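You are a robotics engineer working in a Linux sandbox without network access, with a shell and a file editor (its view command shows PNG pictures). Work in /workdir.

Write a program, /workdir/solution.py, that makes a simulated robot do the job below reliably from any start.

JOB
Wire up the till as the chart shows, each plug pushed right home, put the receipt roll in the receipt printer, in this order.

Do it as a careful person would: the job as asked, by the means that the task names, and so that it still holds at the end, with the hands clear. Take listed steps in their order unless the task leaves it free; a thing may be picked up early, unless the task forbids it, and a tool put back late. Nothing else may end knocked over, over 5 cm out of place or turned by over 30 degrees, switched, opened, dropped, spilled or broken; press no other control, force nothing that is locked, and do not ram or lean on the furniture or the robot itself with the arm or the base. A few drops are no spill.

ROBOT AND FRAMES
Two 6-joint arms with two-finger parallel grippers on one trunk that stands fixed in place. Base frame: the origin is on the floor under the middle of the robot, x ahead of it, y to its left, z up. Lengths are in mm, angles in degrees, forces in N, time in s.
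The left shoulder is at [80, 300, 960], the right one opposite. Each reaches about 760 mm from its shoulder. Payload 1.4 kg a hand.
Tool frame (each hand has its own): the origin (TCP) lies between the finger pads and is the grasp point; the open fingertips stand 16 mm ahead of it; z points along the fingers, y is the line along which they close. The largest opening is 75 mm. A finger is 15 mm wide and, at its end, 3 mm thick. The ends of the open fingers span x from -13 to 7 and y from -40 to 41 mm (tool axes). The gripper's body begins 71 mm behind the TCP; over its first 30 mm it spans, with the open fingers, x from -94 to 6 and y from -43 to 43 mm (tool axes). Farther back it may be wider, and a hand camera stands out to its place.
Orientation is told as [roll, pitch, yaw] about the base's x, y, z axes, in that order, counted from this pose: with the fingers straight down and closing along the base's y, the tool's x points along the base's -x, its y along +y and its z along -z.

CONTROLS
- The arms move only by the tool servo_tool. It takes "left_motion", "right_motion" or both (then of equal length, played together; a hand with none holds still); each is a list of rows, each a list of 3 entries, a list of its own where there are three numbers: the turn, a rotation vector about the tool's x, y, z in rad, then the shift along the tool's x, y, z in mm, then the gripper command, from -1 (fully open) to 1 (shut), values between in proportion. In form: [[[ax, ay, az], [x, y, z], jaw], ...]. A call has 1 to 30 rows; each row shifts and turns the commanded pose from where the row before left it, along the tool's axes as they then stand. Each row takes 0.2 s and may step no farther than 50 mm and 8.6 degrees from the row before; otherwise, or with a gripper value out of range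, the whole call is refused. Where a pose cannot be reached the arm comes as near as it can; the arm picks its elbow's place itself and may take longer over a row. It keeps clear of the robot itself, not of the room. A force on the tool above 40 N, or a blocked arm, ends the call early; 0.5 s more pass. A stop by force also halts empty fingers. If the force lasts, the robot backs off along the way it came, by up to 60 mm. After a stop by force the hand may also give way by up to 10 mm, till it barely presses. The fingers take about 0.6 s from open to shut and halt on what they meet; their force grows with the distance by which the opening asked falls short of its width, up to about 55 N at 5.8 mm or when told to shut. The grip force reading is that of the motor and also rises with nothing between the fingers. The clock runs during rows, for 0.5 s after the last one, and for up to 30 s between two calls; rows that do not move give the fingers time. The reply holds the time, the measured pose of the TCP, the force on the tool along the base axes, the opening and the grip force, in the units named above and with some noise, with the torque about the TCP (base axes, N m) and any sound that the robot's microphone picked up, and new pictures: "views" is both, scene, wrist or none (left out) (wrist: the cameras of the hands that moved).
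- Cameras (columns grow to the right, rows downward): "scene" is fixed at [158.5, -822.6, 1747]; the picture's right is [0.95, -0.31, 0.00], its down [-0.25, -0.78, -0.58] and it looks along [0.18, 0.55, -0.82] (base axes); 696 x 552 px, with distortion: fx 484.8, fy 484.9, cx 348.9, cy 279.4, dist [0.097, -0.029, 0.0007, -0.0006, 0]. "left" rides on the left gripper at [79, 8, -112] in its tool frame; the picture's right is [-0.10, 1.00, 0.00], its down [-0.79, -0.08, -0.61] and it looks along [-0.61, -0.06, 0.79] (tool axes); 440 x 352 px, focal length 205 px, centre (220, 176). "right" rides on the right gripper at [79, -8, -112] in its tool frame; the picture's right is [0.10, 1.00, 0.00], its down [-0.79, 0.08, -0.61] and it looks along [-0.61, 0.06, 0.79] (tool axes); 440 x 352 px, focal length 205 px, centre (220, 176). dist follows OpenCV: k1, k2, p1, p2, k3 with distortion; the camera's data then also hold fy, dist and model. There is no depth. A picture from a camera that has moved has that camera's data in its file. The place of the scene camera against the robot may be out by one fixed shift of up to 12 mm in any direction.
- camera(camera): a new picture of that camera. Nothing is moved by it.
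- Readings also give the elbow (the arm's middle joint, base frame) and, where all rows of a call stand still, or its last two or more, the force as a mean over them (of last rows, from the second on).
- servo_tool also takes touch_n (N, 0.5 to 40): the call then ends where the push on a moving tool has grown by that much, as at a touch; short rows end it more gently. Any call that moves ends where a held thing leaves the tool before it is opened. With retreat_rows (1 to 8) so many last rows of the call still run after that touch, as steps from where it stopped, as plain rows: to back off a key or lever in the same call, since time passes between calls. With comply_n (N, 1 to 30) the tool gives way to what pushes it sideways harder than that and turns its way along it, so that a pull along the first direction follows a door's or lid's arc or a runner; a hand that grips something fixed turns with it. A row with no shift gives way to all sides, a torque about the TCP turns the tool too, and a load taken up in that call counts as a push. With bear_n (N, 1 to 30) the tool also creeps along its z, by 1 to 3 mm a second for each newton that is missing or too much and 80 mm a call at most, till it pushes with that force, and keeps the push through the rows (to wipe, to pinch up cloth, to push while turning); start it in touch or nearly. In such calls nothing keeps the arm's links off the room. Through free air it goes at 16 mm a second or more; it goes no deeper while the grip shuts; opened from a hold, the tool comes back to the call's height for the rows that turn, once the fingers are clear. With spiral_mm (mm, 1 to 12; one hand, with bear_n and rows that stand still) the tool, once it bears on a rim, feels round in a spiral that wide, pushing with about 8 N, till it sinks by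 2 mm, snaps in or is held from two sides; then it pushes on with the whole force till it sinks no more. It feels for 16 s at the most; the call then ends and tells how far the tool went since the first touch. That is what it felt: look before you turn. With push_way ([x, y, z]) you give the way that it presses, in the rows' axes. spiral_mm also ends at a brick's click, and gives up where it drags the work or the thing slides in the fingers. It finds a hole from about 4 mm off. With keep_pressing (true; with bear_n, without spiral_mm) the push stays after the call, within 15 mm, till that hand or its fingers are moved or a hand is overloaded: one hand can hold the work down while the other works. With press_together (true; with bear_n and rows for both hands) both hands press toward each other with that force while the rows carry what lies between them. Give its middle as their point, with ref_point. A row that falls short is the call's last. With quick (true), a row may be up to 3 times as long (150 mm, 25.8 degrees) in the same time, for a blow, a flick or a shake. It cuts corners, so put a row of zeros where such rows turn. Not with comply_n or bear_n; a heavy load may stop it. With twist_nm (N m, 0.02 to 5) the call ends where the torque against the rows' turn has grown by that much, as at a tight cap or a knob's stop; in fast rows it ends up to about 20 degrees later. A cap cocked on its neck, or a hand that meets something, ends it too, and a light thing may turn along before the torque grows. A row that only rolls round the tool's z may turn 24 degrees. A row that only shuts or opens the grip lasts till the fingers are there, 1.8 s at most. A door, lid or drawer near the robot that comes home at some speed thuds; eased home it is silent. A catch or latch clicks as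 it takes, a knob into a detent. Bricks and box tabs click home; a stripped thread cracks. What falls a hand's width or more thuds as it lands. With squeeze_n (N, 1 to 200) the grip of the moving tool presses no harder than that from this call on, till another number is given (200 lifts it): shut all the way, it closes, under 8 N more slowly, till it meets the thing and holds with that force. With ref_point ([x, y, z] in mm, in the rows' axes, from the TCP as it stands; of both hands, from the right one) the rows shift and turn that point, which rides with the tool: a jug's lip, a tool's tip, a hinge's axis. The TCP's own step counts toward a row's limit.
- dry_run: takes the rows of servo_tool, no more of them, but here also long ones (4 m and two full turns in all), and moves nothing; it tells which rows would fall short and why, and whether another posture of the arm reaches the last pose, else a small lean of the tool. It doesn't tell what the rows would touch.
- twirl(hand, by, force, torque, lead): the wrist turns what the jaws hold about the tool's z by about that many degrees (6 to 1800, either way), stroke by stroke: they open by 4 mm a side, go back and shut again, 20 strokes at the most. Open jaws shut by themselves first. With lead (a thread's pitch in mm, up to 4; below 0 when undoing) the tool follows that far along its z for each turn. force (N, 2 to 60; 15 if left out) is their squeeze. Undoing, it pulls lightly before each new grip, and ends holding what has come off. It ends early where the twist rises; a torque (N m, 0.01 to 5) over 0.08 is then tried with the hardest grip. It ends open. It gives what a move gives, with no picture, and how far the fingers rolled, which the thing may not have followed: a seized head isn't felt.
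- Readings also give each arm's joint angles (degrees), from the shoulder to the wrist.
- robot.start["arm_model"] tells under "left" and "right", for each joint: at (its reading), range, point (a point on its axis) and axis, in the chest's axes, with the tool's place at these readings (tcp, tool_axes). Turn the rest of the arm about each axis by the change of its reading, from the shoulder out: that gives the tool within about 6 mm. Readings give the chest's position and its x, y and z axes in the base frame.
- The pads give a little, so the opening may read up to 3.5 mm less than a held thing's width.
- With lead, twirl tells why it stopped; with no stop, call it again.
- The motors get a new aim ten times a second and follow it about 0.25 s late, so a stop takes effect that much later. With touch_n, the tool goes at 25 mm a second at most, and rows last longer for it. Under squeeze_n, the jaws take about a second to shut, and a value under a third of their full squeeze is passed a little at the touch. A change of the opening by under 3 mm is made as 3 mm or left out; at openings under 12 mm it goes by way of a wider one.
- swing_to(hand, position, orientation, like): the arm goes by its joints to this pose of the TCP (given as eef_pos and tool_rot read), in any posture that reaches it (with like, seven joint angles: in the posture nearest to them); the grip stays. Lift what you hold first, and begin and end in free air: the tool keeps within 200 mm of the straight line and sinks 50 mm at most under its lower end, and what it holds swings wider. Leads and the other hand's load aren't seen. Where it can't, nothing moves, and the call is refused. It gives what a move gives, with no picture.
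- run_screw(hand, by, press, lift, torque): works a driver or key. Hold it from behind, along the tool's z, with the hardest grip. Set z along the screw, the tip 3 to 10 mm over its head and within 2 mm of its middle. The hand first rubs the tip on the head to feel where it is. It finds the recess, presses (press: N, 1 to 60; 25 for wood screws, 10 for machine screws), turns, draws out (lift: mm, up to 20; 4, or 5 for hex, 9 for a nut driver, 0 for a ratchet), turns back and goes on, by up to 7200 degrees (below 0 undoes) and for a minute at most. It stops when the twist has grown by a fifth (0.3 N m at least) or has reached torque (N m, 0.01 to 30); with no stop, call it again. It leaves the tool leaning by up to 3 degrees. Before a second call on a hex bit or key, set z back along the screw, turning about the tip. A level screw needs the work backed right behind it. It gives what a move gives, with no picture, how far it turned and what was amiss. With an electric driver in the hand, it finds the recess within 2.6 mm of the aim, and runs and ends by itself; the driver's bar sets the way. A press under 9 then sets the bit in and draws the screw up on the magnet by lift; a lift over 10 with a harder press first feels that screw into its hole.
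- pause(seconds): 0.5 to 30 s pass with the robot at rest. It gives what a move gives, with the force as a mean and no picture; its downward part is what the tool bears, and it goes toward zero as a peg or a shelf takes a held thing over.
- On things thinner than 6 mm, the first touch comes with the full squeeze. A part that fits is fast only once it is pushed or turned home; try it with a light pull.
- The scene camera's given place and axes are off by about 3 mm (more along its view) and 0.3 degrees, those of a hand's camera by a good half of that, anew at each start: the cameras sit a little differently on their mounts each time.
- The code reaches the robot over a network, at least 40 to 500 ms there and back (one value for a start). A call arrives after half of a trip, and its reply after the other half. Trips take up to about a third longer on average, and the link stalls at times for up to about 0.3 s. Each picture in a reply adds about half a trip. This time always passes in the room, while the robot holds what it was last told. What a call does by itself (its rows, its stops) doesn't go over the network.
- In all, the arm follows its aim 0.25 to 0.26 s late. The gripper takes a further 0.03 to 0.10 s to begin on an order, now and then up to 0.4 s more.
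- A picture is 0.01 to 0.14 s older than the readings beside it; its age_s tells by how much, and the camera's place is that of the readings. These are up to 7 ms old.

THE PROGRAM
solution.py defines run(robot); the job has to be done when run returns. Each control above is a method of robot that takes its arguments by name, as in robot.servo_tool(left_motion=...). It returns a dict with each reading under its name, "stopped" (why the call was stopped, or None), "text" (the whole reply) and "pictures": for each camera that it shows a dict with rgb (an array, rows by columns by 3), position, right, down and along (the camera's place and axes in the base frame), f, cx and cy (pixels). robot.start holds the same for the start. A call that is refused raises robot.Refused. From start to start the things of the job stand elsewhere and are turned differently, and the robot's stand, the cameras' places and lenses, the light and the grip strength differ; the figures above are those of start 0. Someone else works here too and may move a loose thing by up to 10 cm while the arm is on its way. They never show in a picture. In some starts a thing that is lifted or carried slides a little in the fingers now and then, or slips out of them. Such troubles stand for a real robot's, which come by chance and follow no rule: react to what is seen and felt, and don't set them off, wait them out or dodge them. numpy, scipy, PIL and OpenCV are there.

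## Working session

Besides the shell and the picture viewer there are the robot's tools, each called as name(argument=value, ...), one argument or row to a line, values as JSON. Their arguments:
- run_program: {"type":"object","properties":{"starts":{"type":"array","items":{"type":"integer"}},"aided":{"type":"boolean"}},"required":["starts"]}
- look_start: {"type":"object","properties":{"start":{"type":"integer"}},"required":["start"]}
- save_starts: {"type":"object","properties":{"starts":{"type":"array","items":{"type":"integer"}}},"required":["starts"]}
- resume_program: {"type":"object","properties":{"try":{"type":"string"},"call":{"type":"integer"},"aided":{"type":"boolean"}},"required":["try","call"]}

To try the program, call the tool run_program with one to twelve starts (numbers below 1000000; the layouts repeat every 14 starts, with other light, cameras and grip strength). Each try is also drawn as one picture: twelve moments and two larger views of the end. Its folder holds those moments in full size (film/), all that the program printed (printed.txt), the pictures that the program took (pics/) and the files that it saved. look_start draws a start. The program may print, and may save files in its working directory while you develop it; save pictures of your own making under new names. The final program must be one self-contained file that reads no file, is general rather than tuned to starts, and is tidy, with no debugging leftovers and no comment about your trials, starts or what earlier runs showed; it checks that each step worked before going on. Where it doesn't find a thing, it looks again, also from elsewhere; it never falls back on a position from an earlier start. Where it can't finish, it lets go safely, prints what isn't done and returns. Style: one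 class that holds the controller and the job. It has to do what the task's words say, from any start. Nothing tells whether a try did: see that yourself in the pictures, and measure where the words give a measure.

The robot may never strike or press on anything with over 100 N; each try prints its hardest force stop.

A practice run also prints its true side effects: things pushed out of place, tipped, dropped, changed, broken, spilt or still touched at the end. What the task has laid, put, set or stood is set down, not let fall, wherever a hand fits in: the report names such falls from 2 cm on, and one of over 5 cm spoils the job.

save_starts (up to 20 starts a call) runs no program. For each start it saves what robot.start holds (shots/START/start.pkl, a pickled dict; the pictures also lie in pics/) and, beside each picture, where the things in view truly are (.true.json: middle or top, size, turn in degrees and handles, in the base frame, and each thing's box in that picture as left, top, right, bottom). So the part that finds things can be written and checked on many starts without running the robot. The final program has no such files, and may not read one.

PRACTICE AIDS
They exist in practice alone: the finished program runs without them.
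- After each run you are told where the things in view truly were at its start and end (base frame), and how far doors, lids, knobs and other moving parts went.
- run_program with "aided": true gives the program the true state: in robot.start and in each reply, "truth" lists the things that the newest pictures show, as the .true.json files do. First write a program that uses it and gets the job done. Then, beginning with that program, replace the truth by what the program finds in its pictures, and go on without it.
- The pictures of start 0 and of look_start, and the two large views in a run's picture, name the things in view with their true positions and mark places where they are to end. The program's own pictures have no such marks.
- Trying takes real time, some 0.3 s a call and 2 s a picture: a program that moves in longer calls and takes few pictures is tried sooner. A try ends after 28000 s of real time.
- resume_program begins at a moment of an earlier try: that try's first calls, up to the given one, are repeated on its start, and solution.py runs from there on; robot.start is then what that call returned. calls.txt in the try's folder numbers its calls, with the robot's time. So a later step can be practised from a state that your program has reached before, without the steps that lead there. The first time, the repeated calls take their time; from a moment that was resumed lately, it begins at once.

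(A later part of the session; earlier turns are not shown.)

```bash
cd /workdir; sed -n '/^ 158/,/^ 215/p' runs/016_start5/dbg.txt | cut -c1-220; ls runs/016_start5/pics | sed -n '55,85p' | tr '\n' ' '; cat dev/show.py
```

```text
 158   picked w 12.20 prior [5.5 0.0 -9.1 -0.0 -3.5 0.0]
 158 LAY (-185 12 6 / -90) 0
 162   look l marks 1 [-74.2 234.3 41.8 0.1 -42.9 -0.1] corr [0.3 -0.9 0.5] held 0.87 [5.3 -0.7 -7.5 0.0 -1.1 0.0]
 164   look l marks 1 [-44.1 234.2 35.0 -0.0 -45.8 -0.1] corr [0.2 -0.4 0.3] held 0.93 [5.3 -0.7 -7.5 0.0 -1.1 0.0]
 166   look l marks 1 [-34.5 235.2 38.2 -0.3 -46.0 -0.0] corr [-0.0 -0.2 0.2] held 0.82 [5.0 -0.8 -7.6 0.0 -2.2 -0.1]
 169   aligned [0.8 0.9 1.1]
 170   press 8 [1.6 0.7 0.7]
 171   press 15 [3.8 0.8 1.0]
 172   press 21 [4.9 0.8 1.0]
 173 !! ['heard: snap']
 173   press 25 [8.9 0.6 0.7]
 176   look l marks 1 [-36.8 236.9 95.7 0.5 -45.3 0.5] corr [0.2 1.4 -0.5]
 176   out power supply 0.09 0.98
 176 HOME power supply
 179   look r marks 3 [-201.9 12.9 164.2 0.1 0.9 0.2] corr [0.3 -0.2 0.1]
 179   table b(-30 -154 5 / 79)1.0 g(-198 -139 5 / 95)1.0 r(-94 -137 7 / 100)0.9 r(-40 -480 6 / -83)0.7? b(-94 -495 5 / -102)R-110.7? g(-173 -483 5 / -86)0.7? roll (-46 325 30 / -0)
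 181   look r marks 6 [-146.6 -20.3 165.1 -0.3 0.3 0.4] corr [-0.8 1.4 -0.2]
 181   table b(-30 -153 5 / 79)R111.0 g(-199 -138 5 / 94)0.9 r(-94 -140 7 / 98)0.8 r(-40 -480 6 / -83)0.7? b(-94 -495 5 / -102)R-110.7? g(-173 -483 5 / -86)0.6? roll (-46 325 30 / -0)
 183   look r marks 2 [-206.3 124.8 166.6 -0.0 0.5 19.8] corr [0.3 -1.5 -0.2]
 183   table b(-30 -153 5 / 79)R110.9 g(-199 -138 5 / 94)0.9 w(-125 247 6 / 6)0.8 r(-94 -140 7 / 98)0.8 r(-40 -480 6 / -83)0.6? b(-94 -495 5 / -102)R-110.6? g(-173 -483 5 / -86)0.6? roll (-46 325 30 / -0)
 183 WORK till POWER : r white (-125 247 6 / 6) (t43 l0 k0 r22 s-3 u0)
 185   look r marks 2 [-155.1 243.7 80.1 -0.7 -42.1 6.5] corr [-0.7 -1.7 -4.8]
 185 SETBACK till POWER : a white plug is not where it was [26.0, 35.1]
 188   look l marks 1 [-140.9 246.2 166.5 -0.4 0.1 0.5] corr [0.6 0.4 0.1]
 188   table b(-30 -153 5 / 79)R110.8 g(-199 -138 5 / 94)0.8 r(-94 -140 7 / 98)0.7 r(-40 -480 6 / -83)0.5? b(-94 -495 5 / -102)R-110.5? g(-173 -483 5 / -86)0.5? roll (-48 324 32 / -1)
 191   look r marks 6 [-146.7 -17.7 163.7 0.5 0.8 -0.1] corr [0.6 -0.2 -0.4]
 191   table b(-30 -153 5 / 79)R111.0 g(-199 -138 5 / 94)0.9 r(-94 -140 7 / 99)0.8 r(-40 -480 6 / -83)0.5? b(-94 -495 5 / -102)R-110.5? g(-173 -483 5 / -86)0.5? roll (-48 324 32 / -1)
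 193   look r marks 2 [-207.3 126.0 163.3 -0.2 0.2 20.1] corr [-0.6 0.2 -0.7]
 193   table b(-30 -153 5 / 79)R110.9 g(-199 -138 5 / 94)0.9 r(-94 -140 7 / 99)0.8 w(-180 240 6 / -175)0.6 r(-40 -480 6 / -83)0.4? b(-94 -495 5 / -102)R-110.4? g(-173 -483 5 / -86)0.4? roll (-48 324 32 / -1)
 193 SHIFT (-180 240 6 / 155) 0
 193 WORK till POWER : l white (-180 240 6 / -175) (t35 l0 k180 r22 s0 u0)
 195 !! ["left hand out of reach, approached as far as the arm can: row 10 (row 10: the arm would meet the robot's body; short by 4.0 mm and 0.0 degrees)"]
 196   look l marks 3 [-205.7 236.6 88.8 0.3 -34.7 5.0] corr [4.1 -3.2 1.7]
 196 SETBACK till POWER : a white plug is not where it was [35.1, 2.1]
 198   look l marks 1 [-196.3 236.8 168.8 -0.1 -0.3 0.3] corr [-0.2 -0.2 0.1]
 198   table g(-199 -138 5 / 94)0.8 b(-30 -153 6 / 82)0.8 r(-94 -140 7 / 99)0.7 r(-40 -480 6 / -83)0.4? b(-94 -495 5 / -102)R-110.4? g(-173 -483 5 / -86)0.4? roll (-46 326 29 / -0)
 201   look r marks 6 [-147.0 -19.5 164.2 -0.1 0.3 0.0] corr [0.6 -0.5 -0.1]
 201   table b(-30 -153 5 / 79)R101.0 g(-199 -138 6 / 94)0.9 r(-94 -140 7 / 98)0.9 r(-40 -480 6 / -83)0.3? b(-94 -495 5 / -102)R-110.3? g(-173 -483 5 / -86)0.3? roll (-46 326 29 / -0)
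 203   look r marks 2 [-206.3 125.8 167.2 0.2 0.2 20.2] corr [0.1 -0.3 0.0]
 203   table b(-30 -153 5 / 79)R100.9 g(-199 -138 6 / 94)0.9 w(-131 246 6 / 7)0.8 r(-94 -140 7 / 98)0.8 r(-40 -480 6 / -83)0.3? b(-94 -495 5 / -102)R-110.3? g(-173 -483 5 / -86)0.3? roll (-46 326 29 / -0)
 203 WORK till POWER : r white (-131 246 6 / 7) (t43 l0 k0 r22 s-3 u0)
 205   look r marks 2 [-159.8 241.2 82.4 -0.2 -42.5 7.2] corr [0.3 -0.7 -0.8]
 205 SETBACK till POWER : a white plug is not where it was [2.1, 35.1]
 208   look l marks 1 [-147.7 245.0 169.5 -0.3 -0.4 0.6] corr [0.4 0.4 0.1]
 208   table b(-30 -153 5 / 79)R100.8 g(-199 -138 6 / 94)0.8 r(-94 -140 7 / 98)0.7 r(-40 -480 6 / -83)0.3? b(-94 -495 5 / -102)R-110.3? g(-173 -483 5 / -86)0.3? roll (-47 324 31 / -2)
 211   look r marks 6 [-148.4 -18.8 163.6 -0.0 0.2 0.0] corr [0.1 0.1 0.1]
 211   table b(-30 -153 5 / 79)1.0 g(-199 -138 5 / 94)0.9 r(-94 -140 7 / 98)0.8 r(-40 -480 6 / -83)0.3? b(-94 -495 5 / -102)R-110.3? g(-173 -483 5 / -86)0.2? roll (-47 324 31 / -2)
 213   look r marks 2 [-206.8 124.8 166.4 0.4 0.0 20.0] corr [0.3 -0.4 0.1]
 213   table b(-30 -153 5 / 79)0.9 g(-199 -138 5 / 94)0.9 r(-94 -140 7 / 98)0.8 w(-125 246 6 / 5)0.7 r(-40 -480 6 / -83)0.2? b(-94 -495 5 / -102)R-110.2? g(-173 -483 5 / -86)0.2? roll (-47 324 31 / -2)
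 213 WORK till POWER : r white (-125 246 6 / 5) (t43 l0 k0 r22 s1 u0)
 215   look r marks 2 [-149.9 243.3 83.0 -0.1 -42.3 5.3] corr [0.5 -1.0 -0.8]
108_left.json 108_left.png 122_left.json 122_left.png 126_left.json 126_left.png 139_left.json 139_left.png 142_left.json 142_left.png 154_left.json 154_left.png 157_left.json 157_left.png 167_left.json 167_left.png 171_left.json 171_left.png 180_left.json 180_left.png 183_right.json 183_right.png 187_left.json 187_left.png 189_left.json 189_left.png 193_left.json 193_left.png 200_left.json 200_left.png 203_left.json import sys; sys.path.insert(0,'/workdir/dev')
from common import *
run=sys.argv[1]; ns=[int(a) for a in sys.argv[2].split(',')]
z=float(sys.argv[3]) if len(sys.argv)>3 else 1
box=tuple(int(a) for a in sys.argv[4].split(',')) if len(sys.argv)>4 else (0,0,440,352)
V=views(run); ks=sorted(V)
ims=[]
for n in ns:
    k=min(ks,key=lambda a:abs(a-n)); ims.append(crop(V[k][1]['rgb'],box,z,1.2,k))
save('show',grid(ims,max(1,int(1400//ims[0].shape[1]))if len(ims)>1 else 1))
```

View /workdir/runs/016_start5/film.png

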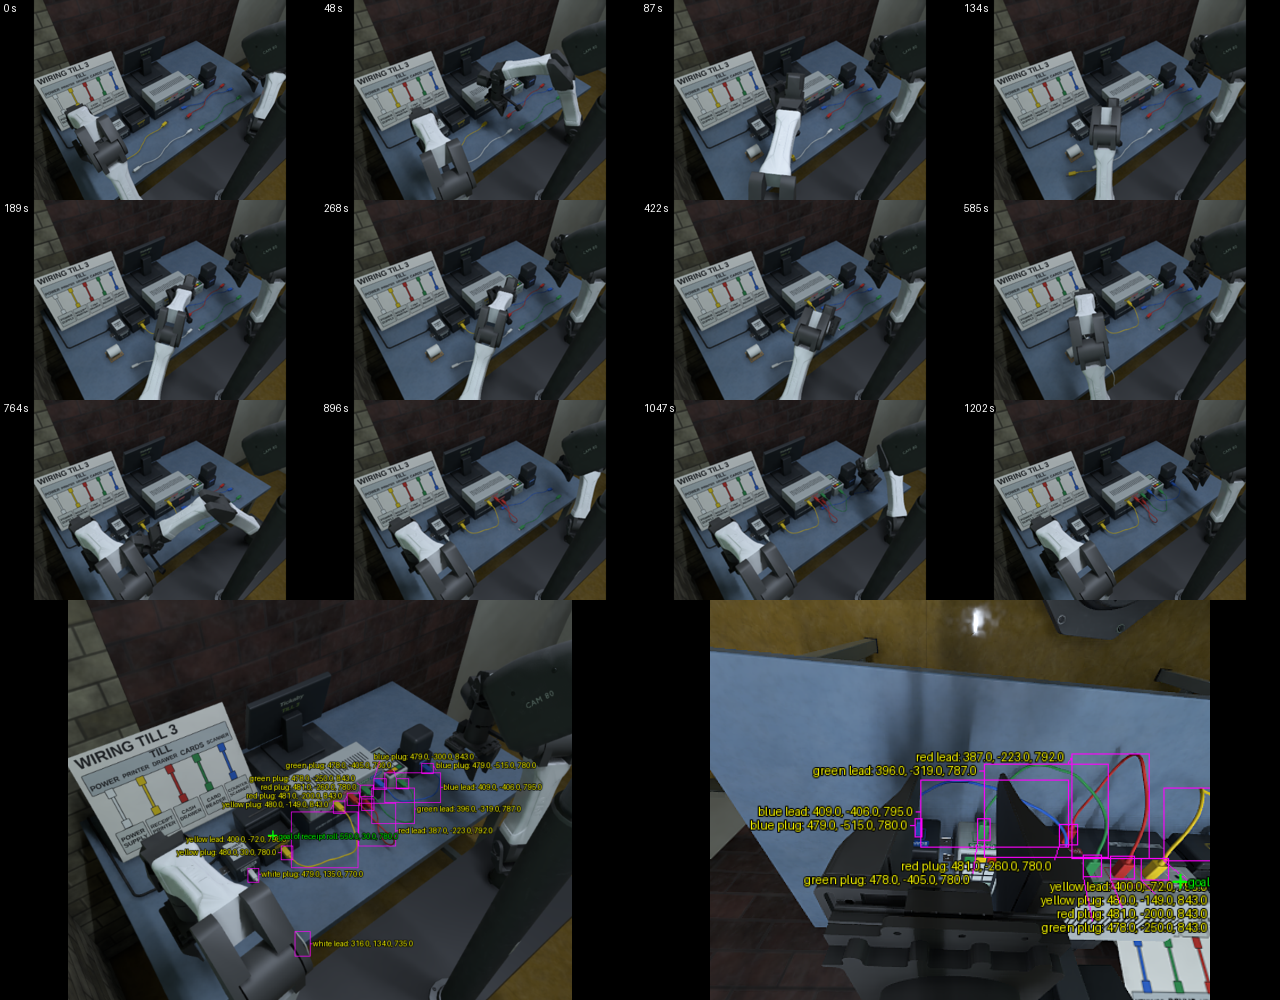

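```bash
cd /workdir; export OMP_NUM_THREADS=1; python dev/show.py 016_start5 152,156,162,176,183,188,193,196,198; sed -n '/^ 147/,/^ 158/p' runs/016_start5/dbg.txt | cut -c1-200
```

```text
 147   look r marks 3 [-192.7 -56.3 165.8 -0.1 -0.2 0.0] corr [-0.0 -1.0 0.5]
 147   table w(-175 -67 7 / -80)R151.0 g(-198 -137 5 / 94)1.0 b(-30 -152 6 / 80)1.0 r(-94 -138 7 / 99)0.9 r(-40 -480 6 / -83)0.8? b(-94 -495 5 / -102)R-110.8? g(-173 -483 5 / -86)0.8? roll (-45 325 29
 147 WORK power supply : l white (-175 -67 7 / -80)R15 (t43 l0 k0 r22 s-3 u0)
 150   look l marks 5 [-175.4 -37.1 82.5 0.6 -42.5 -79.4] corr [2.3 2.9 -1.9]
 150 SETBACK power supply : a white plug lies tipped [35.1, 2.1]
 150 WORK power supply : l white (-177 -69 6 / -83) (t43 l0 k12 r22 s-3 u0)
 152   look l marks 3 [-185.1 -43.4 82.5 0.0 -42.9 -70.4] corr [-0.4 -0.5 -0.2]
 156   look l marks 1 [-176.9 -60.9 36.6 0.0 -43.2 -68.9] corr [0.8 0.7 -0.3]
 158   picked w 12.20 prior [5.5 0.0 -9.1 -0.0 -3.5 0.0]
```

View /workdir/pics/show.png

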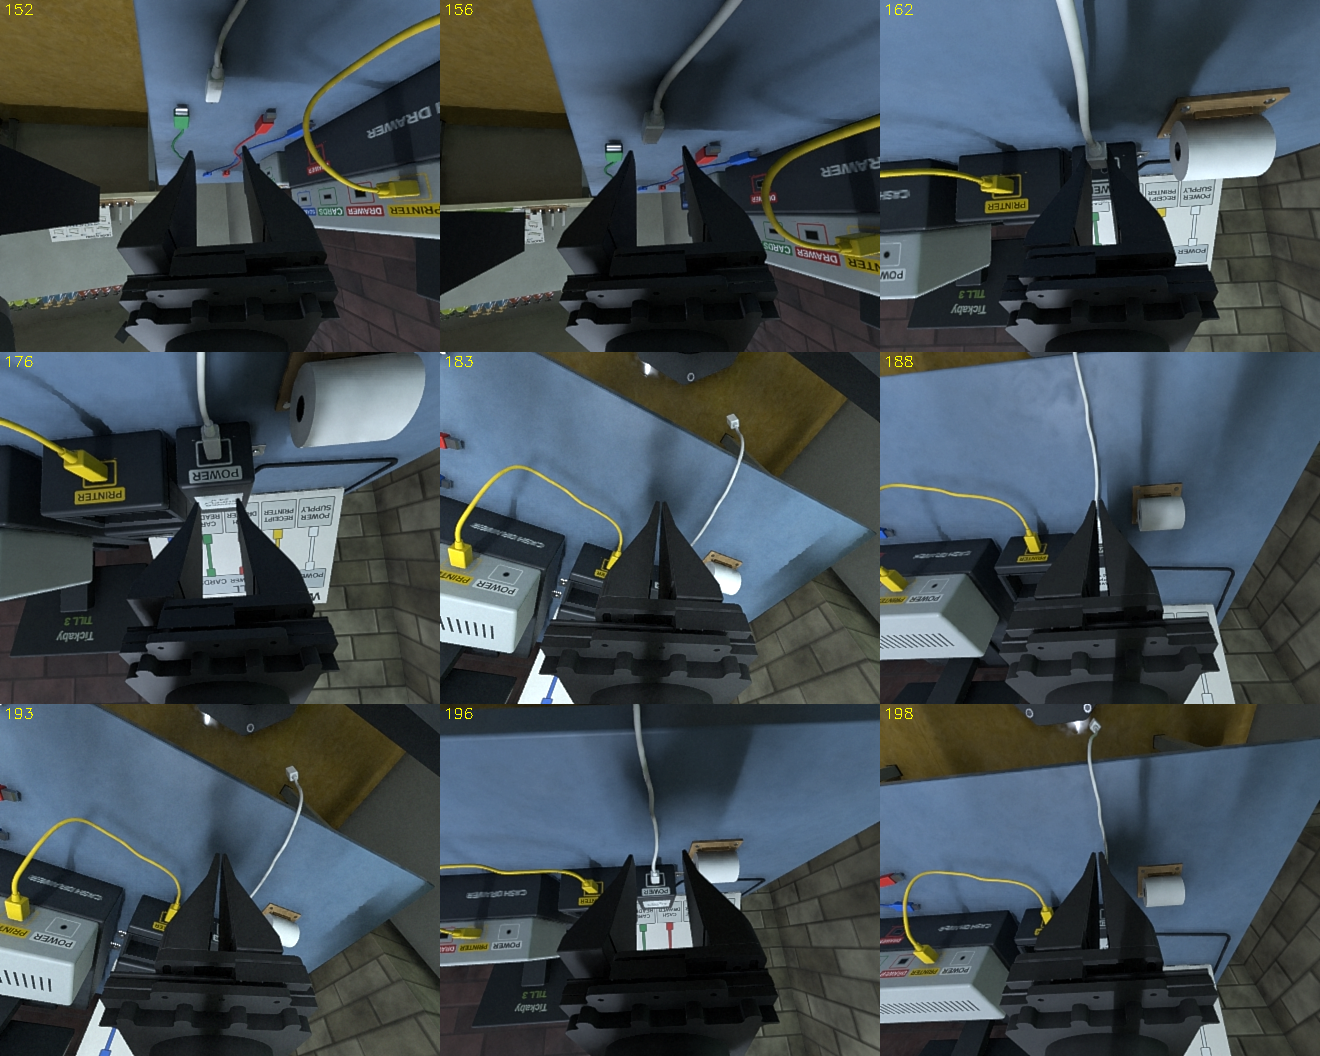

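```bash
cd /workdir; sed -n '/^ 119/,/^ 166/p' runs/016_start0/dbg.txt | cut -c1-210; echo; sed -n '/^ 200/,/^ 211/p' runs/016_start0/dbg.txt | cut -c1-210
```

```text
 119   look r marks 3 [-200.7 12.1 167.0 0.3 0.2 0.3] corr [0.4 -0.7 0.5]
 119   table b(-23 -109 6 / 89)1.0 w(-200 11 6 / -81)1.0 r(-94 -75 6 / 94)0.9 g(-175 -205 5 / 91)R-160.9 r(-68 -417 7 / -84)0.7? g(-176 -551 6 / -90)0.7? b(-24 -456 6 / -91)R-110.6? roll (-46 323 32 / 0)
 119 WORK till POWER : l white (-200 11 6 / -81) (t43 l0 k0 r22 s-7 u0)
 122   look l marks 4 [-202.1 48.6 82.8 -0.1 -42.2 -80.4] corr [2.2 2.9 0.3]
 126   look l marks 4 [-201.1 18.2 35.8 0.1 -43.0 -83.6] corr [0.1 0.6 -0.5]
 128   picked w 12.00 prior [11.5 -0.0 -8.6 -0.0 -3.8 -0.0]
 130   look l marks 6 [-72.8 -1.3 119.6 -1.0 -44.0 0.7] corr [1.3 1.8 -0.5] held 0.47 [11.7 -0.3 -7.9 0.0 -6.1 0.1]
 133   look l marks 6 [-50.8 -2.8 109.2 0.2 -40.9 -0.6] corr [-1.7 -2.1 -0.5] held 0.62 [11.7 -0.1 -7.9 0.1 -6.1 0.1]
 135   look l marks 6 [-41.1 -0.3 114.1 -0.2 -40.7 -0.1] corr [-0.2 0.5 0.1] held 0.55 [11.7 -0.2 -7.8 0.1 -6.1 0.1]
 138   aligned [6.0 0.3 1.9]
 139   press 8 [8.1 -0.2 1.7]
 140   press 15 [11.0 -1.0 2.1]
 140 SETBACK till POWER : a pose is out of reach [12.0, 2.0]
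 141   press -2 [6.1 -3.3 2.5]
 142   press -5 [-14.0 -9.7 -5.7]
 144 !! ['stopped in row 14 (left hand): the arm was blocked; the commanded pose is now the measured one']
 146 !! ['stopped in row 12 (left hand): the arm was blocked; the commanded pose is now the measured one']
 148 !! ['stopped in row 12 (left hand): the arm was blocked; the commanded pose is now the measured one']
 150 !! ['heard: pop']
 154   look l marks 2 [-86.0 236.3 110.2 1.3 -22.4 -1.4] corr [-1.4 -1.6 1.2]
 154   out power supply -0.79 1.00
 156   look l marks 5 [-81.7 132.5 120.0 1.0 -23.1 -0.9] corr [0.1 0.3 0.2]
 156   out receipt printer 2.23 0.97
 159   look r marks 8 [-71.3 -53.3 189.6 -1.0 -25.8 0.1] corr [-1.0 -0.3 -0.6]
 159   out till PRINTER inf 0.15
 161   look r marks 6 [-67.7 -76.5 183.9 -0.9 -24.5 25.0] corr [-1.0 1.5 -1.1]
 161   out till PRINTER inf 0.13
 163   look r marks 7 [-66.1 -27.8 190.1 -0.4 -25.8 -25.0] corr [-0.9 -0.2 -0.6]
 163   out till PRINTER inf 0.16
 165   look r marks 6 [-140.2 -22.0 166.6 -0.8 -0.9 -0.6] corr [0.4 -0.6 0.2]
 165   table y(-133 -28 6 / -24)1.0 b(-23 -108 5 / 89)1.0 g(-175 -206 5 / 91)P-91.0 r(-99 -75 7 / 101)1.0 w(-190 -3 6 / -80)0.7 r(-68 -417 7 / -84)0.6? g(-176 -551 6 / -90)0.6? b(-24 -456 6 / -91)R-110.5? roll 
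 165 WORK till PRINTER : r yellow (-133 -28 6 / -24) (t43 l0 k0 r22 s-3 u0)
 167   look r marks 3 [-153.1 -21.9 81.8 -1.4 -43.6 -23.7] corr [-0.2 -0.7 0.0]
 171   look r marks 2 [-134.7 -28.6 36.9 -0.0 -43.2 -24.6] corr [-0.2 -0.4 -0.2]
 175   picked w 15.20 prior [5.2 0.0 -9.5 -0.0 4.0 -0.0]
 177   look r marks 6 [-75.6 -49.9 115.9 -0.4 -50.8 0.1] corr [-0.2 0.1 -0.2] held 0.84 [4.8 1.1 -8.2 -0.0 8.1 -0.5]
 179   look r marks 6 [-46.7 -49.4 109.7 0.2 -55.1 0.3] corr [-0.1 -0.0 -0.5] held 0.80 [4.8 1.1 -8.2 -0.0 8.1 -0.5]
 181   look r marks 6 [-37.8 -49.6 111.6 0.3 -55.4 0.1] corr [-0.2 0.0 -0.1] held 0.71 [4.8 1.3 -8.2 -0.0 8.0 -0.5]
 184   aligned [6.2 0.2 1.6]
 185   press 8 [8.9 -0.5 -0.7]
 186   press 15 [12.8 -0.5 -0.3]
 187 !! ['heard: snap', 'stopped in row 7 (right hand): the force on the tool passed its limit at 40 N (the readings are from after the stop); the commanded pose is now the measured one']
 187   press 21 [17.8 -0.5 0.5]
 190   look r marks 6 [-34.9 -56.3 160.0 -1.1 -55.2 0.7] corr [0.7 -2.1 -0.9]
 190   out till PRINTER 1.70 0.96
 190 HOME till PRINTER
 192   look r marks 3 [-202.9 -5.8 166.3 -0.3 -0.6 -0.3] corr [0.6 -0.4 0.3]
 192   table b(-23 -108 5 / 89)1.0 g(-175 -206 5 / 91)R-151.0 r(-99 -75 6 / 100)0.9 w(-187 -29 6 / -113)0.9 r(-68 -417 7 / -84)0.5? g(-176 -551 6 / -90)0.5? b(-24 -456 6 / -91)R-110.5? roll (-47 323 32 / 0)
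 192 WORK till POWER : l white (-187 -29 6 / -113) (t43 l0 k0 r22 s-3 u0)
 195   look l marks 2 [-171.4 5.2 74.5 -2.2 -41.5 -110.3] corr [1.5 1.4 -1.1]
 199   look l marks 0 [-184.6 -20.0 31.8 -0.6 -42.7 -111.9] corr [-0.2 -0.0 -0.2]
 202   picked w 12.00 prior [8.4 -0.0 -8.4 -0.0 -4.3 0.0]
 204   look l marks 6 [-69.5 -2.4 119.1 -0.3 -43.1 0.2] corr [0.9 1.4 -0.3] held 0.53 [8.2 -0.5 -10.4 0.1 -7.1 0.2]
 207   look l marks 6 [-46.0 -2.0 112.2 0.1 -39.8 -0.6] corr [-1.1 -1.1 -0.4] held 0.61 [8.2 -0.5 -10.4 0.1 -7.1 0.2]
 210   look l marks 6 [-36.0 -0.3 117.6 -0.5 -40.1 0.2] corr [-0.1 0.5 -0.1] held 0.49 [8.1 -0.5 -10.4 0.1 -7.1 0.2]
 210 SETBACK till POWER : a pose is out of reach [12.0, 2.0]
 217   look r marks 3 [-208.0 1.9 165.2 -0.2 -0.4 -0.0] corr [-0.4 -0.2 -0.3]
 217   table b(-23 -109 6 / 89)1.0 w(-196 -4 7 / -112)R-121.0 r(-99 -76 6 / 100)0.9 g(-175 -206 5 / 91)R-160.9 r(-68 -417 7 / -84)0.5? g(-176 -551 6 / -90)0.5? b(-24 -456 6 / -91)R-110.4? roll (-46 322 31 / 0)
 217 WORK till POWER : l white (-196 -4 7 / -112)R-12 (t43 l0 k12 r22 s-3 u0)
 220   look l marks 4 [-189.7 25.8 82.3 -0.2 -42.1 -99.6] corr [-0.3 0.0 0.1]
 220 SETBACK till POWER : a white plug lies tipped [34.8, 2.0]
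 220 WORK till POWER : l white (-198 -8 8 / -113)R-36 (t48.5 l-20 k0 r12 s-7 u0)
 222   look l marks 0 [-189.7 22.5 89.1 -27.9 -44.2 -92.1] corr [-0.0 0.0 -0.1]
 222 SETBACK till POWER : a white plug lies tipped [24.8, 2.0]
 222 WORK till POWER : l white (-197 -5 9 / -112)R42 (t48.5 l26 k12 r12 s-3 u0)
 224   look l marks 5 [-186.6 21.8 87.1 36.6 -41.6 -126.9] corr [-0.4 0.3 -0.5]
 224 SETBACK till POWER : a white plug lies tipped [24.8, 2.0]
 224 WORK till POWER : l white (-198 -7 9 / -111)R-44 (t48.5 l-28 k12 r22 s-3 u0)
 226   look l marks 1 [-199.1 18.9 95.2 -37.6 -41.2 -72.2] corr [-1.6 -1.2 0.6]
 226 SETBACK till POWER : a white plug lies tipped [34.8, 2.0]
 226 WORK till POWER : l white (-198 -5 10 / -113)R44 (t48.5 l28 k0 r12 s-3 u0)
 228   look l marks 3 [-182.3 18.6 89.3 38.3 -41.5 -140.3] corr [-0.6 -0.1 -0.2]
 231   look l marks 1 [-194.5 6.8 43.4 38.8 -41.3 -140.3] corr [0.4 0.4 -0.1]
 234   picked w 11.60 prior [6.3 -0.0 -12.3 0.0 1.5 -0.0]
 236   look l marks 6 [-72.1 -1.9 121.0 -1.4 -49.2 0.7] corr [-1.1 -1.0 -0.3] held 0.32 [6.3 -0.0 -12.3 -0.0 1.5 -0.0]
 239   look l marks 6 [-45.9 -1.7 115.1 0.0 -48.6 -0.3] corr [-0.6 -0.7 0.1] held 0.50 [6.3 0.2 -14.9 0.0 3.3 -0.1]
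 242   look l marks 6 [-38.1 -1.5 117.8 -0.0 -49.8 -0.1] corr [-0.3 -0.2 0.1] held 0.35 [6.3 0.2 -14.9 0.0 3.3 -0.1]
 247   aligned [-3.0 1.1 1.5]
 248   press 8 [-3.1 1.1 1.6]
 249   press 15 [-0.5 1.4 1.7]
 250 !! ['heard: snap']
 250   press 21 [3.7 1.1 1.5]
 253   look l marks 6 [-45.6 0.6 162.6 2.2 -49.7 -1.6] corr [1.5 1.1 -0.9]
 253   out till POWER -0.90 0.64
 253 HOME till POWER
 256   look r marks 5 [-110.7 -418.6 168.8 0.1 -0.8 -0.1] corr [-0.9 -1.0 0.2]
 256   table r(-68 -419 7 / -85)1.0 g(-176 -200 6 / 91)1.0 g(-176 -550 6 / -90)1.0 b(-23 -106 5 / 90)1.0 r(-99 -76 6 / 100)0.8? b(-23 -456 5 / -87)0.7 roll (-46 322 31 / 0)
 256 WORK cash drawer : r red (-68 -419 7 / -85) (t48.5 l0 k0 r22 s-7 u0)
 258   look r marks 2 [-74.1 -388.2 81.2 -0.1 -47.6 -84.6] corr [-0.2 0.6 -0.4]
 261   look r marks 1 [-67.7 -406.6 36.9 0.7 -48.3 -85.5] corr [1.3 2.0 -0.5]
 264   picked w 15.20 prior [12.1 -0.0 -9.7 0.0 1.6 0.0]
 264 LAY (-135 -411 7 / -90) 20
 269   look r marks 3 [-83.5 -163.5 50.9 -0.5 -47.9 0.2] corr [-0.2 -1.3 -0.3] held 0.90 [11.8 0.9 -9.6 -0.1 1.4 -0.0]
 272   look r marks 3 [-51.5 -160.4 48.1 0.4 -48.6 0.1] corr [0.0 1.0 -0.1] held 0.90 [11.8 0.9 -9.6 -0.1 1.4 -0.1]
 274   look r marks 3 [-43.5 -160.6 50.4 0.0 -48.6 0.0] corr [0.1 0.0 -0.0] held 0.90 [11.8 0.9 -9.6 -0.1 1.4 -0.1]
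 275   aligned [3.0 -0.3 1.2]
 276   press 8 [6.4 -0.2 0.9]
 277   press 15 [8.5 -0.2 0.7]
 278 !! ['heard: snap']
 278   press 21 [13.0 -0.4 1.1]
 281   look r marks 6 [-46.0 -164.0 101.3 -0.6 -48.3 0.2] corr [-0.0 -1.6 -0.9]
 281   out cash drawer -0.67 0.91
 281 HOME cash drawer
 283   look r marks 4 [-150.6 -410.2 167.7 -0.2 -0.3 -0.3] corr [0.7 0.9 0.6]
 283   table r(-188 -420 7 / -93)1.0 g(-176 -553 6 / -86)1.0 g(-176 -201 5 / 90)1.0 b(-23 -106 5 / 90)0.9? b(-23 -456 5 / -87)0.7? roll (-46 322 31 / 0)
 283 WORK till DRAWER : r red (-188 -420 7 / -93) (t43 l0 k0 r12 s1 u0)
 285   look r marks 0 [-190.1 -397.9 84.2 -0.4 -42.9 -92.9] corr [-0.0 -0.0 0.0]
 288   look r marks 0 [-188.3 -419.7 35.6 -0.0 -43.1 -93.2] corr [-0.1 0.0 -0.1]
 291   picked w 15.20 prior [3.8 0.0 -10.8 -0.0 -3.5 0.0]
 293   look r marks 7 [-71.4 -105.4 118.5 -0.5 -43.0 -0.4] corr [0.5 -1.2 0.5] held 0.96 [2.9 1.2 -10.2 -0.0 -3.8 -0.4]
 295   look r marks 7 [-40.6 -100.6 112.6 0.2 -43.3 0.1] corr [-0.1 1.6 0.3] held 0.98 [3.0 1.2 -10.3 -0.0 -3.8 -0.4]
 297   look r marks 6 [-33.1 -101.9 114.8 0.3 -43.4 0.3] corr [0.1 0.3 0.1] held 0.98 [3.0 1.2 -10.3 -0.0 -3.8 -0.4]
 300   aligned [5.3 -0.2 1.7]
 301   press 8 [8.4 0.1 -0.1]
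 302   press 15 [12.1 0.2 -0.1]
 303 !! ['heard: snap']
 303   press 21 [15.5 0.0 -0.3]
 306   look r marks 7 [-31.4 -104.0 163.9 -1.2 -43.0 0.7] corr [0.1 -0.9 -0.7]
 306   out till DRAWER 0.35 1.00
 306 HOME till DRAWER
 308   look r marks 5 [-250.5 -550.8 165.9 0.3 -20.1 -0.8] corr [-0.6 1.0 -0.5]
 308   table g(-176 -551 6 / -84)1.0 b(-24 -455 6 / -90)1.0 g(-176 -201 5 / 90)0.9? b(-23 -106 5 / 90)0.8? roll (-46 322 31 / 0)
 308 WORK card reader : r green (-176 -551 6 / -84) (t43 l0 k0 r22 s-3 u0)
 310   look r marks 0 [-183.2 -523.1 83.5 -0.3 -42.6 -83.7] corr [-0.1 0.0 -0.1]
 313   look r marks 0 [-173.9 -545.9 38.8 0.6 -43.1 -86.3] corr [-0.2 -0.0 -0.2]
 315   picked w 15.60 prior [7.6 0.0 -11.4 0.0 -3.8 0.0]
 315 LAY (-135 -556 6 / -90) 0
 319   look r marks 5 [-73.9 -306.0 53.9 -0.0 -42.7 -0.1] corr [-1.1 -0.2 -0.3] held 0.93 [7.6 1.0 -11.4 -0.0 -2.7 -0.0]
 322   look r marks 4 [-42.1 -308.5 50.7 -0.2 -44.5 0.1] corr [0.1 -0.6 0.1] held 0.91 [7.6 1.0 -11.3 -0.0 -2.7 -0.0]
 324   look r marks 5 [-35.2 -306.9 53.1 -0.3 -44.4 0.3] corr [0.2 0.0 -0.0] held 0.96 [7.4 1.0 -11.2 -0.1 -3.3 -0.0]
 329   aligned [1.4 0.5 -1.8]
 330   press 8 [1.1 0.4 -2.1]
 331   press 15 [1.3 0.3 -2.0]
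 332   press 21 [1.3 0.4 -2.1]
 332 MISSED card reader
 333   press -2 [-12.8 3.7 -11.9]
 336   look r marks 5 [-43.0 -306.5 51.0 0.2 -43.7 -0.1] corr [-0.2 -0.0 -0.0] held 0.87 [7.0 0.9 -10.4 -0.1 -6.2 -0.1]
 339   look r marks 4 [-33.8 -306.8 52.1 0.2 -41.0 -0.1] corr [-0.1 -0.4 -0.1] held 0.91 [6.5 0.9 -10.6 -0.0 -4.6 -0.1]
 340   aligned [1.3 -0.0 0.9]
 341   press 8 [2.3 0.4 0.8]
 342   press 15 [4.0 0.6 1.2]
 343 !! ['heard: snap']
 343   press 21 [9.2 0.4 1.1]
 346   look r marks 6 [-37.8 -301.0 102.0 0.0 -42.2 0.3] corr [0.4 1.9 -1.2]
 346   out card reader -0.44 1.00
 346 HOME card reader
 348   look r marks 5 [-205.1 -554.5 164.8 0.2 -20.0 -0.1] corr [-0.5 0.3 -0.3]
 348   table g(-188 -550 6 / -88)1.0 b(-24 -455 6 / -89)1.0 b(-23 -106 5 / 90)0.7? roll (-46 322 31 / 0)
 348 WORK till CARDS : r green (-188 -550 6 / -88) (t43 l0 k0 r22 s-3 u0)
 350   look r marks 0 [-189.4 -522.6 84.5 -0.5 -42.6 -87.2] corr [-0.0 0.1 -0.1]
 353   look r marks 0 [-183.9 -545.8 37.5 0.2 -43.1 -87.9] corr [-0.2 0.0 -0.2]
 355   picked w 15.80 prior [8.3 0.0 -11.3 0.0 -3.9 0.0]
 357   look r marks 7 [-73.4 -150.7 117.6 -0.1 -42.7 -0.1] corr [0.3 -0.3 0.5] held 0.86 [7.5 1.2 -12.2 -0.1 -7.3 0.1]
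 359   look r marks 7 [-42.2 -149.9 113.1 -0.1 -39.7 0.1] corr [0.2 1.0 0.6] held 0.89 [8.0 1.3 -11.3 -0.1 -3.4 -0.1]
 362   look r marks 7 [-34.6 -151.0 115.3 -0.1 -43.8 0.3] corr [0.1 0.2 0.2] held 1.00 [7.7 1.1 -11.1 -0.0 -3.8 -0.1]
 363   aligned [2.8 -0.4 0.1]
 364   press 8 [4.1 -0.1 0.1]
 365   press 15 [6.2 -0.3 0.0]
 366 !! ['heard: snap']
 366   press 21 [10.9 -0.6 -0.1]
 369   look r marks 7 [-37.4 -153.9 167.8 0.1 -43.3 0.0] corr [-0.4 -0.3 -0.3]
 369   out till CARDS -0.11 1.00
 369 HOME till CARDS
 371   look r marks 5 [-111.1 -457.6 166.9 -0.0 -20.2 -0.7] corr [-0.8 0.2 -0.1]
 371   table b(-24 -456 6 / -89)1.0 b(-23 -106 5 / 90)0.7? roll (-46 322 31 / 0)
 371 SHIFT (-70 -456 6 / -89) 0
 371 WORK scanner : r blue (-24 -456 6 / -89) (t0 l18 k0 r12 s0 u0)
 373   look r marks 1 [-53.2 -430.1 91.9 17.9 0.4 -88.5] corr [-1.6 -0.3 -1.0]
 377   look r marks 1 [-23.6 -457.5 43.1 18.4 -0.1 -89.5] corr [1.1 2.6 -0.4]
 381   picked w 17.20 prior [12.0 -0.0 -11.5 0.0 -48.0 -0.0]
 387   look r marks 5 [-144.4 -460.4 154.1 1.2 -18.9 -0.7] corr [-0.5 0.1 -1.1]
 387   table b(-73 -461 6 / -92)1.0 b(-23 -106 5 / 90)0.6? roll (-46 322 31 / 0)
 387 WORK scanner : r blue (-73 -461 6 / -92) (t43 l0 k12 r22 s-7 u0)
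 389   look r marks 1 [-80.4 -433.1 80.7 -0.5 -41.9 -79.5] corr [-0.4 -0.6 -0.2]
 392   look r marks 1 [-72.0 -450.6 34.9 0.4 -42.6 -81.1] corr [0.5 1.1 -0.4]
 395   picked w 16.00 prior [11.1 -0.0 -10.5 -0.0 -4.2 -0.0]
 395 LAY (-135 -666 6 / -90) 0
 400   look r marks 4 [-76.2 -414.4 52.1 0.4 -42.2 -0.2] corr [-0.2 -0.8 -0.0] held 0.83 [11.1 0.9 -11.2 -0.1 -10.9 0.2]
 402   look r marks 2 [-43.9 -419.0 52.8 -0.3 -36.5 -0.2] corr [0.1 -0.8 0.3] held 0.82 [10.5 0.7 -10.5 -0.1 -5.0 -0.1]
 405   look r marks 2 [-37.4 -416.0 50.9 0.2 -41.7 0.0] corr [0.1 -0.2 -0.1] held 0.78 [10.6 0.8 -10.3 -0.1 -6.4 -0.1]
 406   aligned [0.4 -1.0 0.6]
 407   press 8 [0.0 -1.3 0.3]
 408   press 15 [0.2 -1.1 0.2]
 409   press 21 [0.4 -1.2 0.0]
 409 MISSED scanner
 410   press -2 [-12.5 2.8 -10.5]
 412   look r marks 2 [-44.9 -415.0 49.8 0.2 -40.7 -0.3] corr [-0.1 -0.3 -0.1] held 0.80 [10.2 0.5 -10.1 -0.0 -6.3 -0.1]
 415   look r marks 2 [-36.4 -416.5 52.3 -0.1 -40.8 0.1] corr [0.3 0.0 0.3] held 0.82 [10.3 0.6 -10.7 -0.0 -4.3 0.2]
 416   aligned [1.4 1.0 0.4]
 417   press 8 [1.9 0.6 0.1]
 418   press 15 [4.0 0.5 0.3]
 419 !! ['heard: snap']
 419   press 21 [8.7 0.5 0.4]
 422   look r marks 3 [-41.4 -410.9 100.3 0.9 -42.3 -0.2] corr [0.7 1.8 -1.0]
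 422   out scanner -0.58 0.90
 422 HOME scanner
 424   look r marks 0 [-176.5 -611.5 168.2 -0.1 -20.4 -53.6] corr [0.0 -0.1 0.0]
 424   table b(-123 -662 6 / -64)1.0 roll (-46 322 31 / 0)
 424 WORK till SCANNER : r blue (-123 -662 6 / -64) (t43 l0 k0 r22 s-3 u0)
 426   look r marks 0 [-134.6 -637.4 85.0 0.0 -42.8 -63.7] corr [-0.0 0.1 -0.2]
 430   look r marks 0 [-123.6 -651.9 36.4 0.4 -43.0 -64.7] corr [-0.0 0.1 -0.1]
 432   picked w 15.60 prior [7.0 -0.0 -11.7 -0.0 -3.9 0.0]
 434   look r marks 8 [-71.4 -198.2 118.5 0.4 -42.7 -0.3] corr [0.1 -1.2 0.3] held 0.77 [6.7 1.0 -11.2 0.0 -3.1 -0.2]
 437   look r marks 7 [-41.7 -198.1 112.7 0.3 -44.0 0.3] corr [-0.0 1.4 0.3] held 0.66 [6.7 1.0 -11.2 0.0 -3.1 -0.2]
 439   look r marks 7 [-34.5 -198.7 114.6 0.1 -44.0 0.3] corr [0.3 0.3 -0.0] held 0.79 [6.6 0.7 -10.8 -0.1 -4.2 -0.2]
 441   aligned [2.6 0.1 0.5]
 442   press 8 [3.6 -0.2 0.3]
 443   press 15 [5.7 -0.4 0.3]
 444 !! ['heard: snap']
 444   press 21 [10.5 -0.7 0.5]
 447   look r marks 8 [-36.8 -200.9 168.3 -0.0 -42.6 0.5] corr [-0.4 0.7 -0.3]
 447   out till SCANNER -0.31 1.00
 447 HOME till SCANNER
 450   look l marks 2 [-77.3 235.1 114.7 -0.0 -25.1 0.3] corr [-0.4 -0.2 0.3]
 450   out power supply -0.92 1.00
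 452   look l marks 4 [-76.5 128.9 125.5 0.1 -25.0 -0.4] corr [0.2 0.2 -0.1]
 452   out receipt printer 1.19 0.97
 455   look r marks 7 [-74.8 -0.1 190.9 0.0 -25.4 0.4] corr [-0.6 0.2 0.2]
 455   out till POWER 0.40 1.00
 457   look r marks 8 [-74.9 -51.5 184.9 -0.3 -24.3 0.0] corr [-0.8 0.8 -0.7]
 457   out till PRINTER 0.86 1.00
 459   look r marks 7 [-75.2 -102.0 186.7 0.1 -24.6 -0.3] corr [-0.3 0.3 -0.0]
 459   out till DRAWER 0.75 1.00
 461   look r marks 8 [-74.6 -151.1 186.8 0.0 -24.5 -0.4] corr [-0.4 0.2 -0.2]
 461   out till CARDS 0.07 1.00
 463   look r marks 7 [-74.3 -160.1 128.4 0.2 -25.2 -0.2] corr [0.4 0.3 1.2]
 463   out cash drawer 0.01 1.00
 465   look r marks 3 [-75.6 -203.1 184.3 0.0 -24.3 -0.6] corr [0.0 -1.9 -0.4]
 465   out till SCANNER -0.41 1.00
 467   look r marks 3 [-75.2 -307.9 125.8 -0.0 -24.9 -0.4] corr [0.6 -1.8 0.7]
 467   out card reader -0.25 1.00
 469   look r marks 4 [-77.0 -416.6 125.5 0.1 -25.1 -0.6] corr [0.2 0.5 0.2]
 469   out scanner 0.20 1.00
 469 WORK roll (-46 322 31 / 0)
 472   look l marks 0 [-86.3 323.2 113.2 0.2 -22.2 0.6] corr [-0.0 0.4 -0.1]
 476   look l marks 1 [-48.0 323.9 81.4 0.1 -22.3 -0.5] corr [-0.0 0.1 0.1]
 479   picked w 56.80
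 481   look l marks 0 [46.3 131.1 127.8 0.3 -44.2 -0.3] corr [0.1 -0.1 0.1] held 0.69 [7.3 -0.3 -13.3 0.5 -25.0 -0.4]
 484   look l marks 0 [46.9 130.7 121.7 0.2 -44.6 -0.2] corr [-0.1 -0.0 -0.2] held 0.71 [7.3 -0.3 -13.4 0.3 -25.0 -0.1]
 490   look l marks 1 [46.6 127.4 157.2 -1.8 -37.7 1.1] corr [-0.5 -0.7 -0.1]
 490 BAY ok 0.84
 491 END 1464.50 real 917 cpu 108 {'till POWER': 7}
```

```bash
cd /workdir; sed -n '/^  49 WORK/,/^  64/p' runs/016_start2/dbg.txt | cut -c1-230; sed -n '/^ 230 WORK/,/^ 263/p' runs/016_start2/dbg.txt | cut -c1-230; echo; sed -n '/^ 221 WORK/,/^ 263/p' runs/016_start4/dbg.txt | cut -c1-230
```

```text
  49 WORK till PRINTER : r yellow (-190 -124 7 / -99) (t20 l0 k180 r22 s0 u4.5)
  51   look r marks 2 [-195.2 -150.5 89.1 0.2 -19.5 81.2] corr [-0.0 0.5 0.4]
  54   look r marks 0 [-189.4 -117.5 40.7 0.0 -19.9 81.0] corr [-0.1 -0.1 -0.1]
  58   picked w 14.80 prior [4.0 0.0 -19.9 0.0 25.1 180.0]
  61 !! ['stopped in row 1 (right hand): the force on the tool passed its limit at 40 N (the readings are from after the stop); the commanded pose is now the measured one']
  64   look r marks 4 [-160.2 -128.2 164.7 -0.0 0.4 0.4] corr [-0.2 1.5 0.3]
 230 WORK card reader : r green (-159 -446 6 / -58) (t43 l0 k0 r22 s-3 u0)
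 232   look r marks 1 [-175.9 -421.0 84.0 -0.1 -42.3 -57.7] corr [-0.7 -0.5 -0.3]
 235   look r marks 1 [-162.2 -437.7 35.2 0.2 -43.0 -58.1] corr [0.4 1.1 -0.1]
 238 !! ['stopped in row 1 (right hand): the force on the tool passed its limit at 40 N (the readings are from after the stop); the commanded pose is now the measured one']
 238 SETBACK card reader : the fingers missed a green plug [25.9, 33.2]
 242   look r marks 2 [-176.4 -445.2 163.8 0.2 0.8 0.0] corr [-0.1 -0.9 0.1]
 242   table g(-160 -446 5 / -59)1.0 b(-57 -513 6 / -82)R-121.0 b(-99 -166 5 / 93)1.0 g(-207 -101 5 / 98)0.7? roll (-46 323 30 / -1)
 242 WORK card reader : r green (-160 -446 5 / -59) (t43 l0 k0 r22 s-3 u0)
 244   look r marks 1 [-177.6 -422.0 81.8 -0.7 -41.8 -58.3] corr [0.5 0.0 0.1]
 247   look r marks 1 [-165.0 -441.4 35.8 -0.3 -42.8 -58.9] corr [-0.1 -0.0 -0.1]
 251 !! ['stopped in row 1 (right hand): the force on the tool passed its limit at 40 N (the readings are from after the stop); the commanded pose is now the measured one']
 251 SETBACK card reader : the fingers missed a green plug [25.9, 27.0]
 255   look r marks 2 [-176.4 -446.0 163.9 0.3 0.9 -0.0] corr [0.0 -0.8 0.1]
 255   table g(-159 -446 5 / -60)1.0 b(-57 -513 6 / -82)1.0 b(-99 -166 5 / 93)1.0 g(-207 -101 5 / 98)0.7? roll (-46 323 30 / -1)
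 255 WORK card reader : r green (-159 -446 5 / -60) (t43 l0 k0 r22 s-3 u0)
 257   look r marks 1 [-178.3 -421.9 82.0 -1.0 -41.9 -58.9] corr [-0.4 -0.7 -0.1]
 260   look r marks 1 [-165.4 -440.3 35.9 -0.2 -42.7 -59.9] corr [0.2 0.6 -0.0]
 263   picked w 15.80 prior [6.6 0.0 -10.5 -0.0 -3.5 -0.0]

 221 WORK till DRAWER : r red (-130 -401 11 / -61)P-11 (t43 l0 k0 r22 s-3 u0)
 223   look r marks 2 [-144.6 -376.8 88.6 -0.9 -42.5 -59.8] corr [-0.3 -0.0 -0.0]
 226   look r marks 2 [-132.2 -394.5 41.0 0.3 -42.9 -59.4] corr [0.5 1.1 0.0]
 228   picked w 15.20 prior [7.3 0.0 -6.5 -0.0 -12.9 0.0]
 230   look r marks 7 [-73.7 -103.1 116.9 -0.6 -34.1 -0.1] corr [0.6 -1.6 0.1] held 0.94 [6.4 0.3 -5.5 -0.1 -13.2 -0.3]
 232   look r marks 7 [-45.2 -100.0 109.0 -0.0 -34.0 0.7] corr [-1.0 2.2 0.0] held 0.77 [6.5 0.3 -5.6 -0.0 -13.2 -0.3]
 234   look r marks 7 [-37.1 -101.0 110.4 0.1 -34.0 0.3] corr [0.2 0.4 -0.0] held 0.89 [5.7 0.3 -5.3 -0.0 -13.4 -0.3]
 235   aligned [4.8 -0.7 0.1]
 236   press 8 [6.5 -0.0 -0.3]
 237   press 15 [11.3 0.0 0.0]
 238   press 21 [13.0 -0.2 -0.1]
 239 !! ['stopped in row 9 (right hand): the arm was blocked (hand on something outside); the commanded pose is now the measured one']
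 239   press 25 [13.7 -0.6 0.7]
 240 !! ['stopped in row 9 (right hand): the arm was blocked (hand on something outside); the commanded pose is now the measured one']
 240   press 28 [13.6 -0.6 0.5]
 241 !! ['stopped in row 13 (right hand): the arm was blocked (hand on something outside); the commanded pose is now the measured one']
 241   press 29 [14.9 -0.9 3.0]
 242 !! ['stopped in row 8 (right hand): the force on the tool passed its limit at 40 N (the readings are from after the stop); the commanded pose is now the measured one']
 242   press 30 [14.1 -0.6 1.4]
 243 !! ['stopped in row 9 (right hand): the arm was blocked (hand on something outside); the commanded pose is now the measured one']
 243   press 31 [14.0 -1.3 1.3]
 243 MISSED till DRAWER
 244   press -2 [11.2 1.7 0.3]
 245   press -5 [10.7 2.0 0.1]
 246   press -9 [10.3 1.9 0.4]
 247   press -14 [10.1 2.1 0.6]
 248   press -20 [10.0 2.1 0.8]
 251   look r marks 7 [-44.9 -101.1 111.5 0.0 -33.9 0.0] corr [-0.1 0.5 -0.2] held 0.92 [7.2 0.3 -5.4 -0.2 -12.1 -0.3]
 253   look r marks 7 [-38.9 -98.9 111.2 0.6 -34.6 0.1] corr [-0.1 0.3 0.2] held 0.92 [7.2 0.3 -5.4 -0.2 -12.1 -0.3]
 255   aligned [5.2 -0.3 2.0]
 256   press 8 [10.7 -0.3 -0.5]
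 257   press 15 [13.0 -0.4 -0.7]
 258 !! ['heard: snap']
 258   press 21 [15.8 -0.3 -0.6]
 261   look r marks 7 [-33.0 -103.4 159.4 -0.3 -34.9 0.1] corr [0.4 -1.3 -1.2]
 261   out till DRAWER 1.17 1.00
 261 HOME till DRAWER
 263   look r marks 1 [-198.8 -407.3 166.6 0.2 -0.4 -0.7] corr [0.4 0.3 0.3]
```

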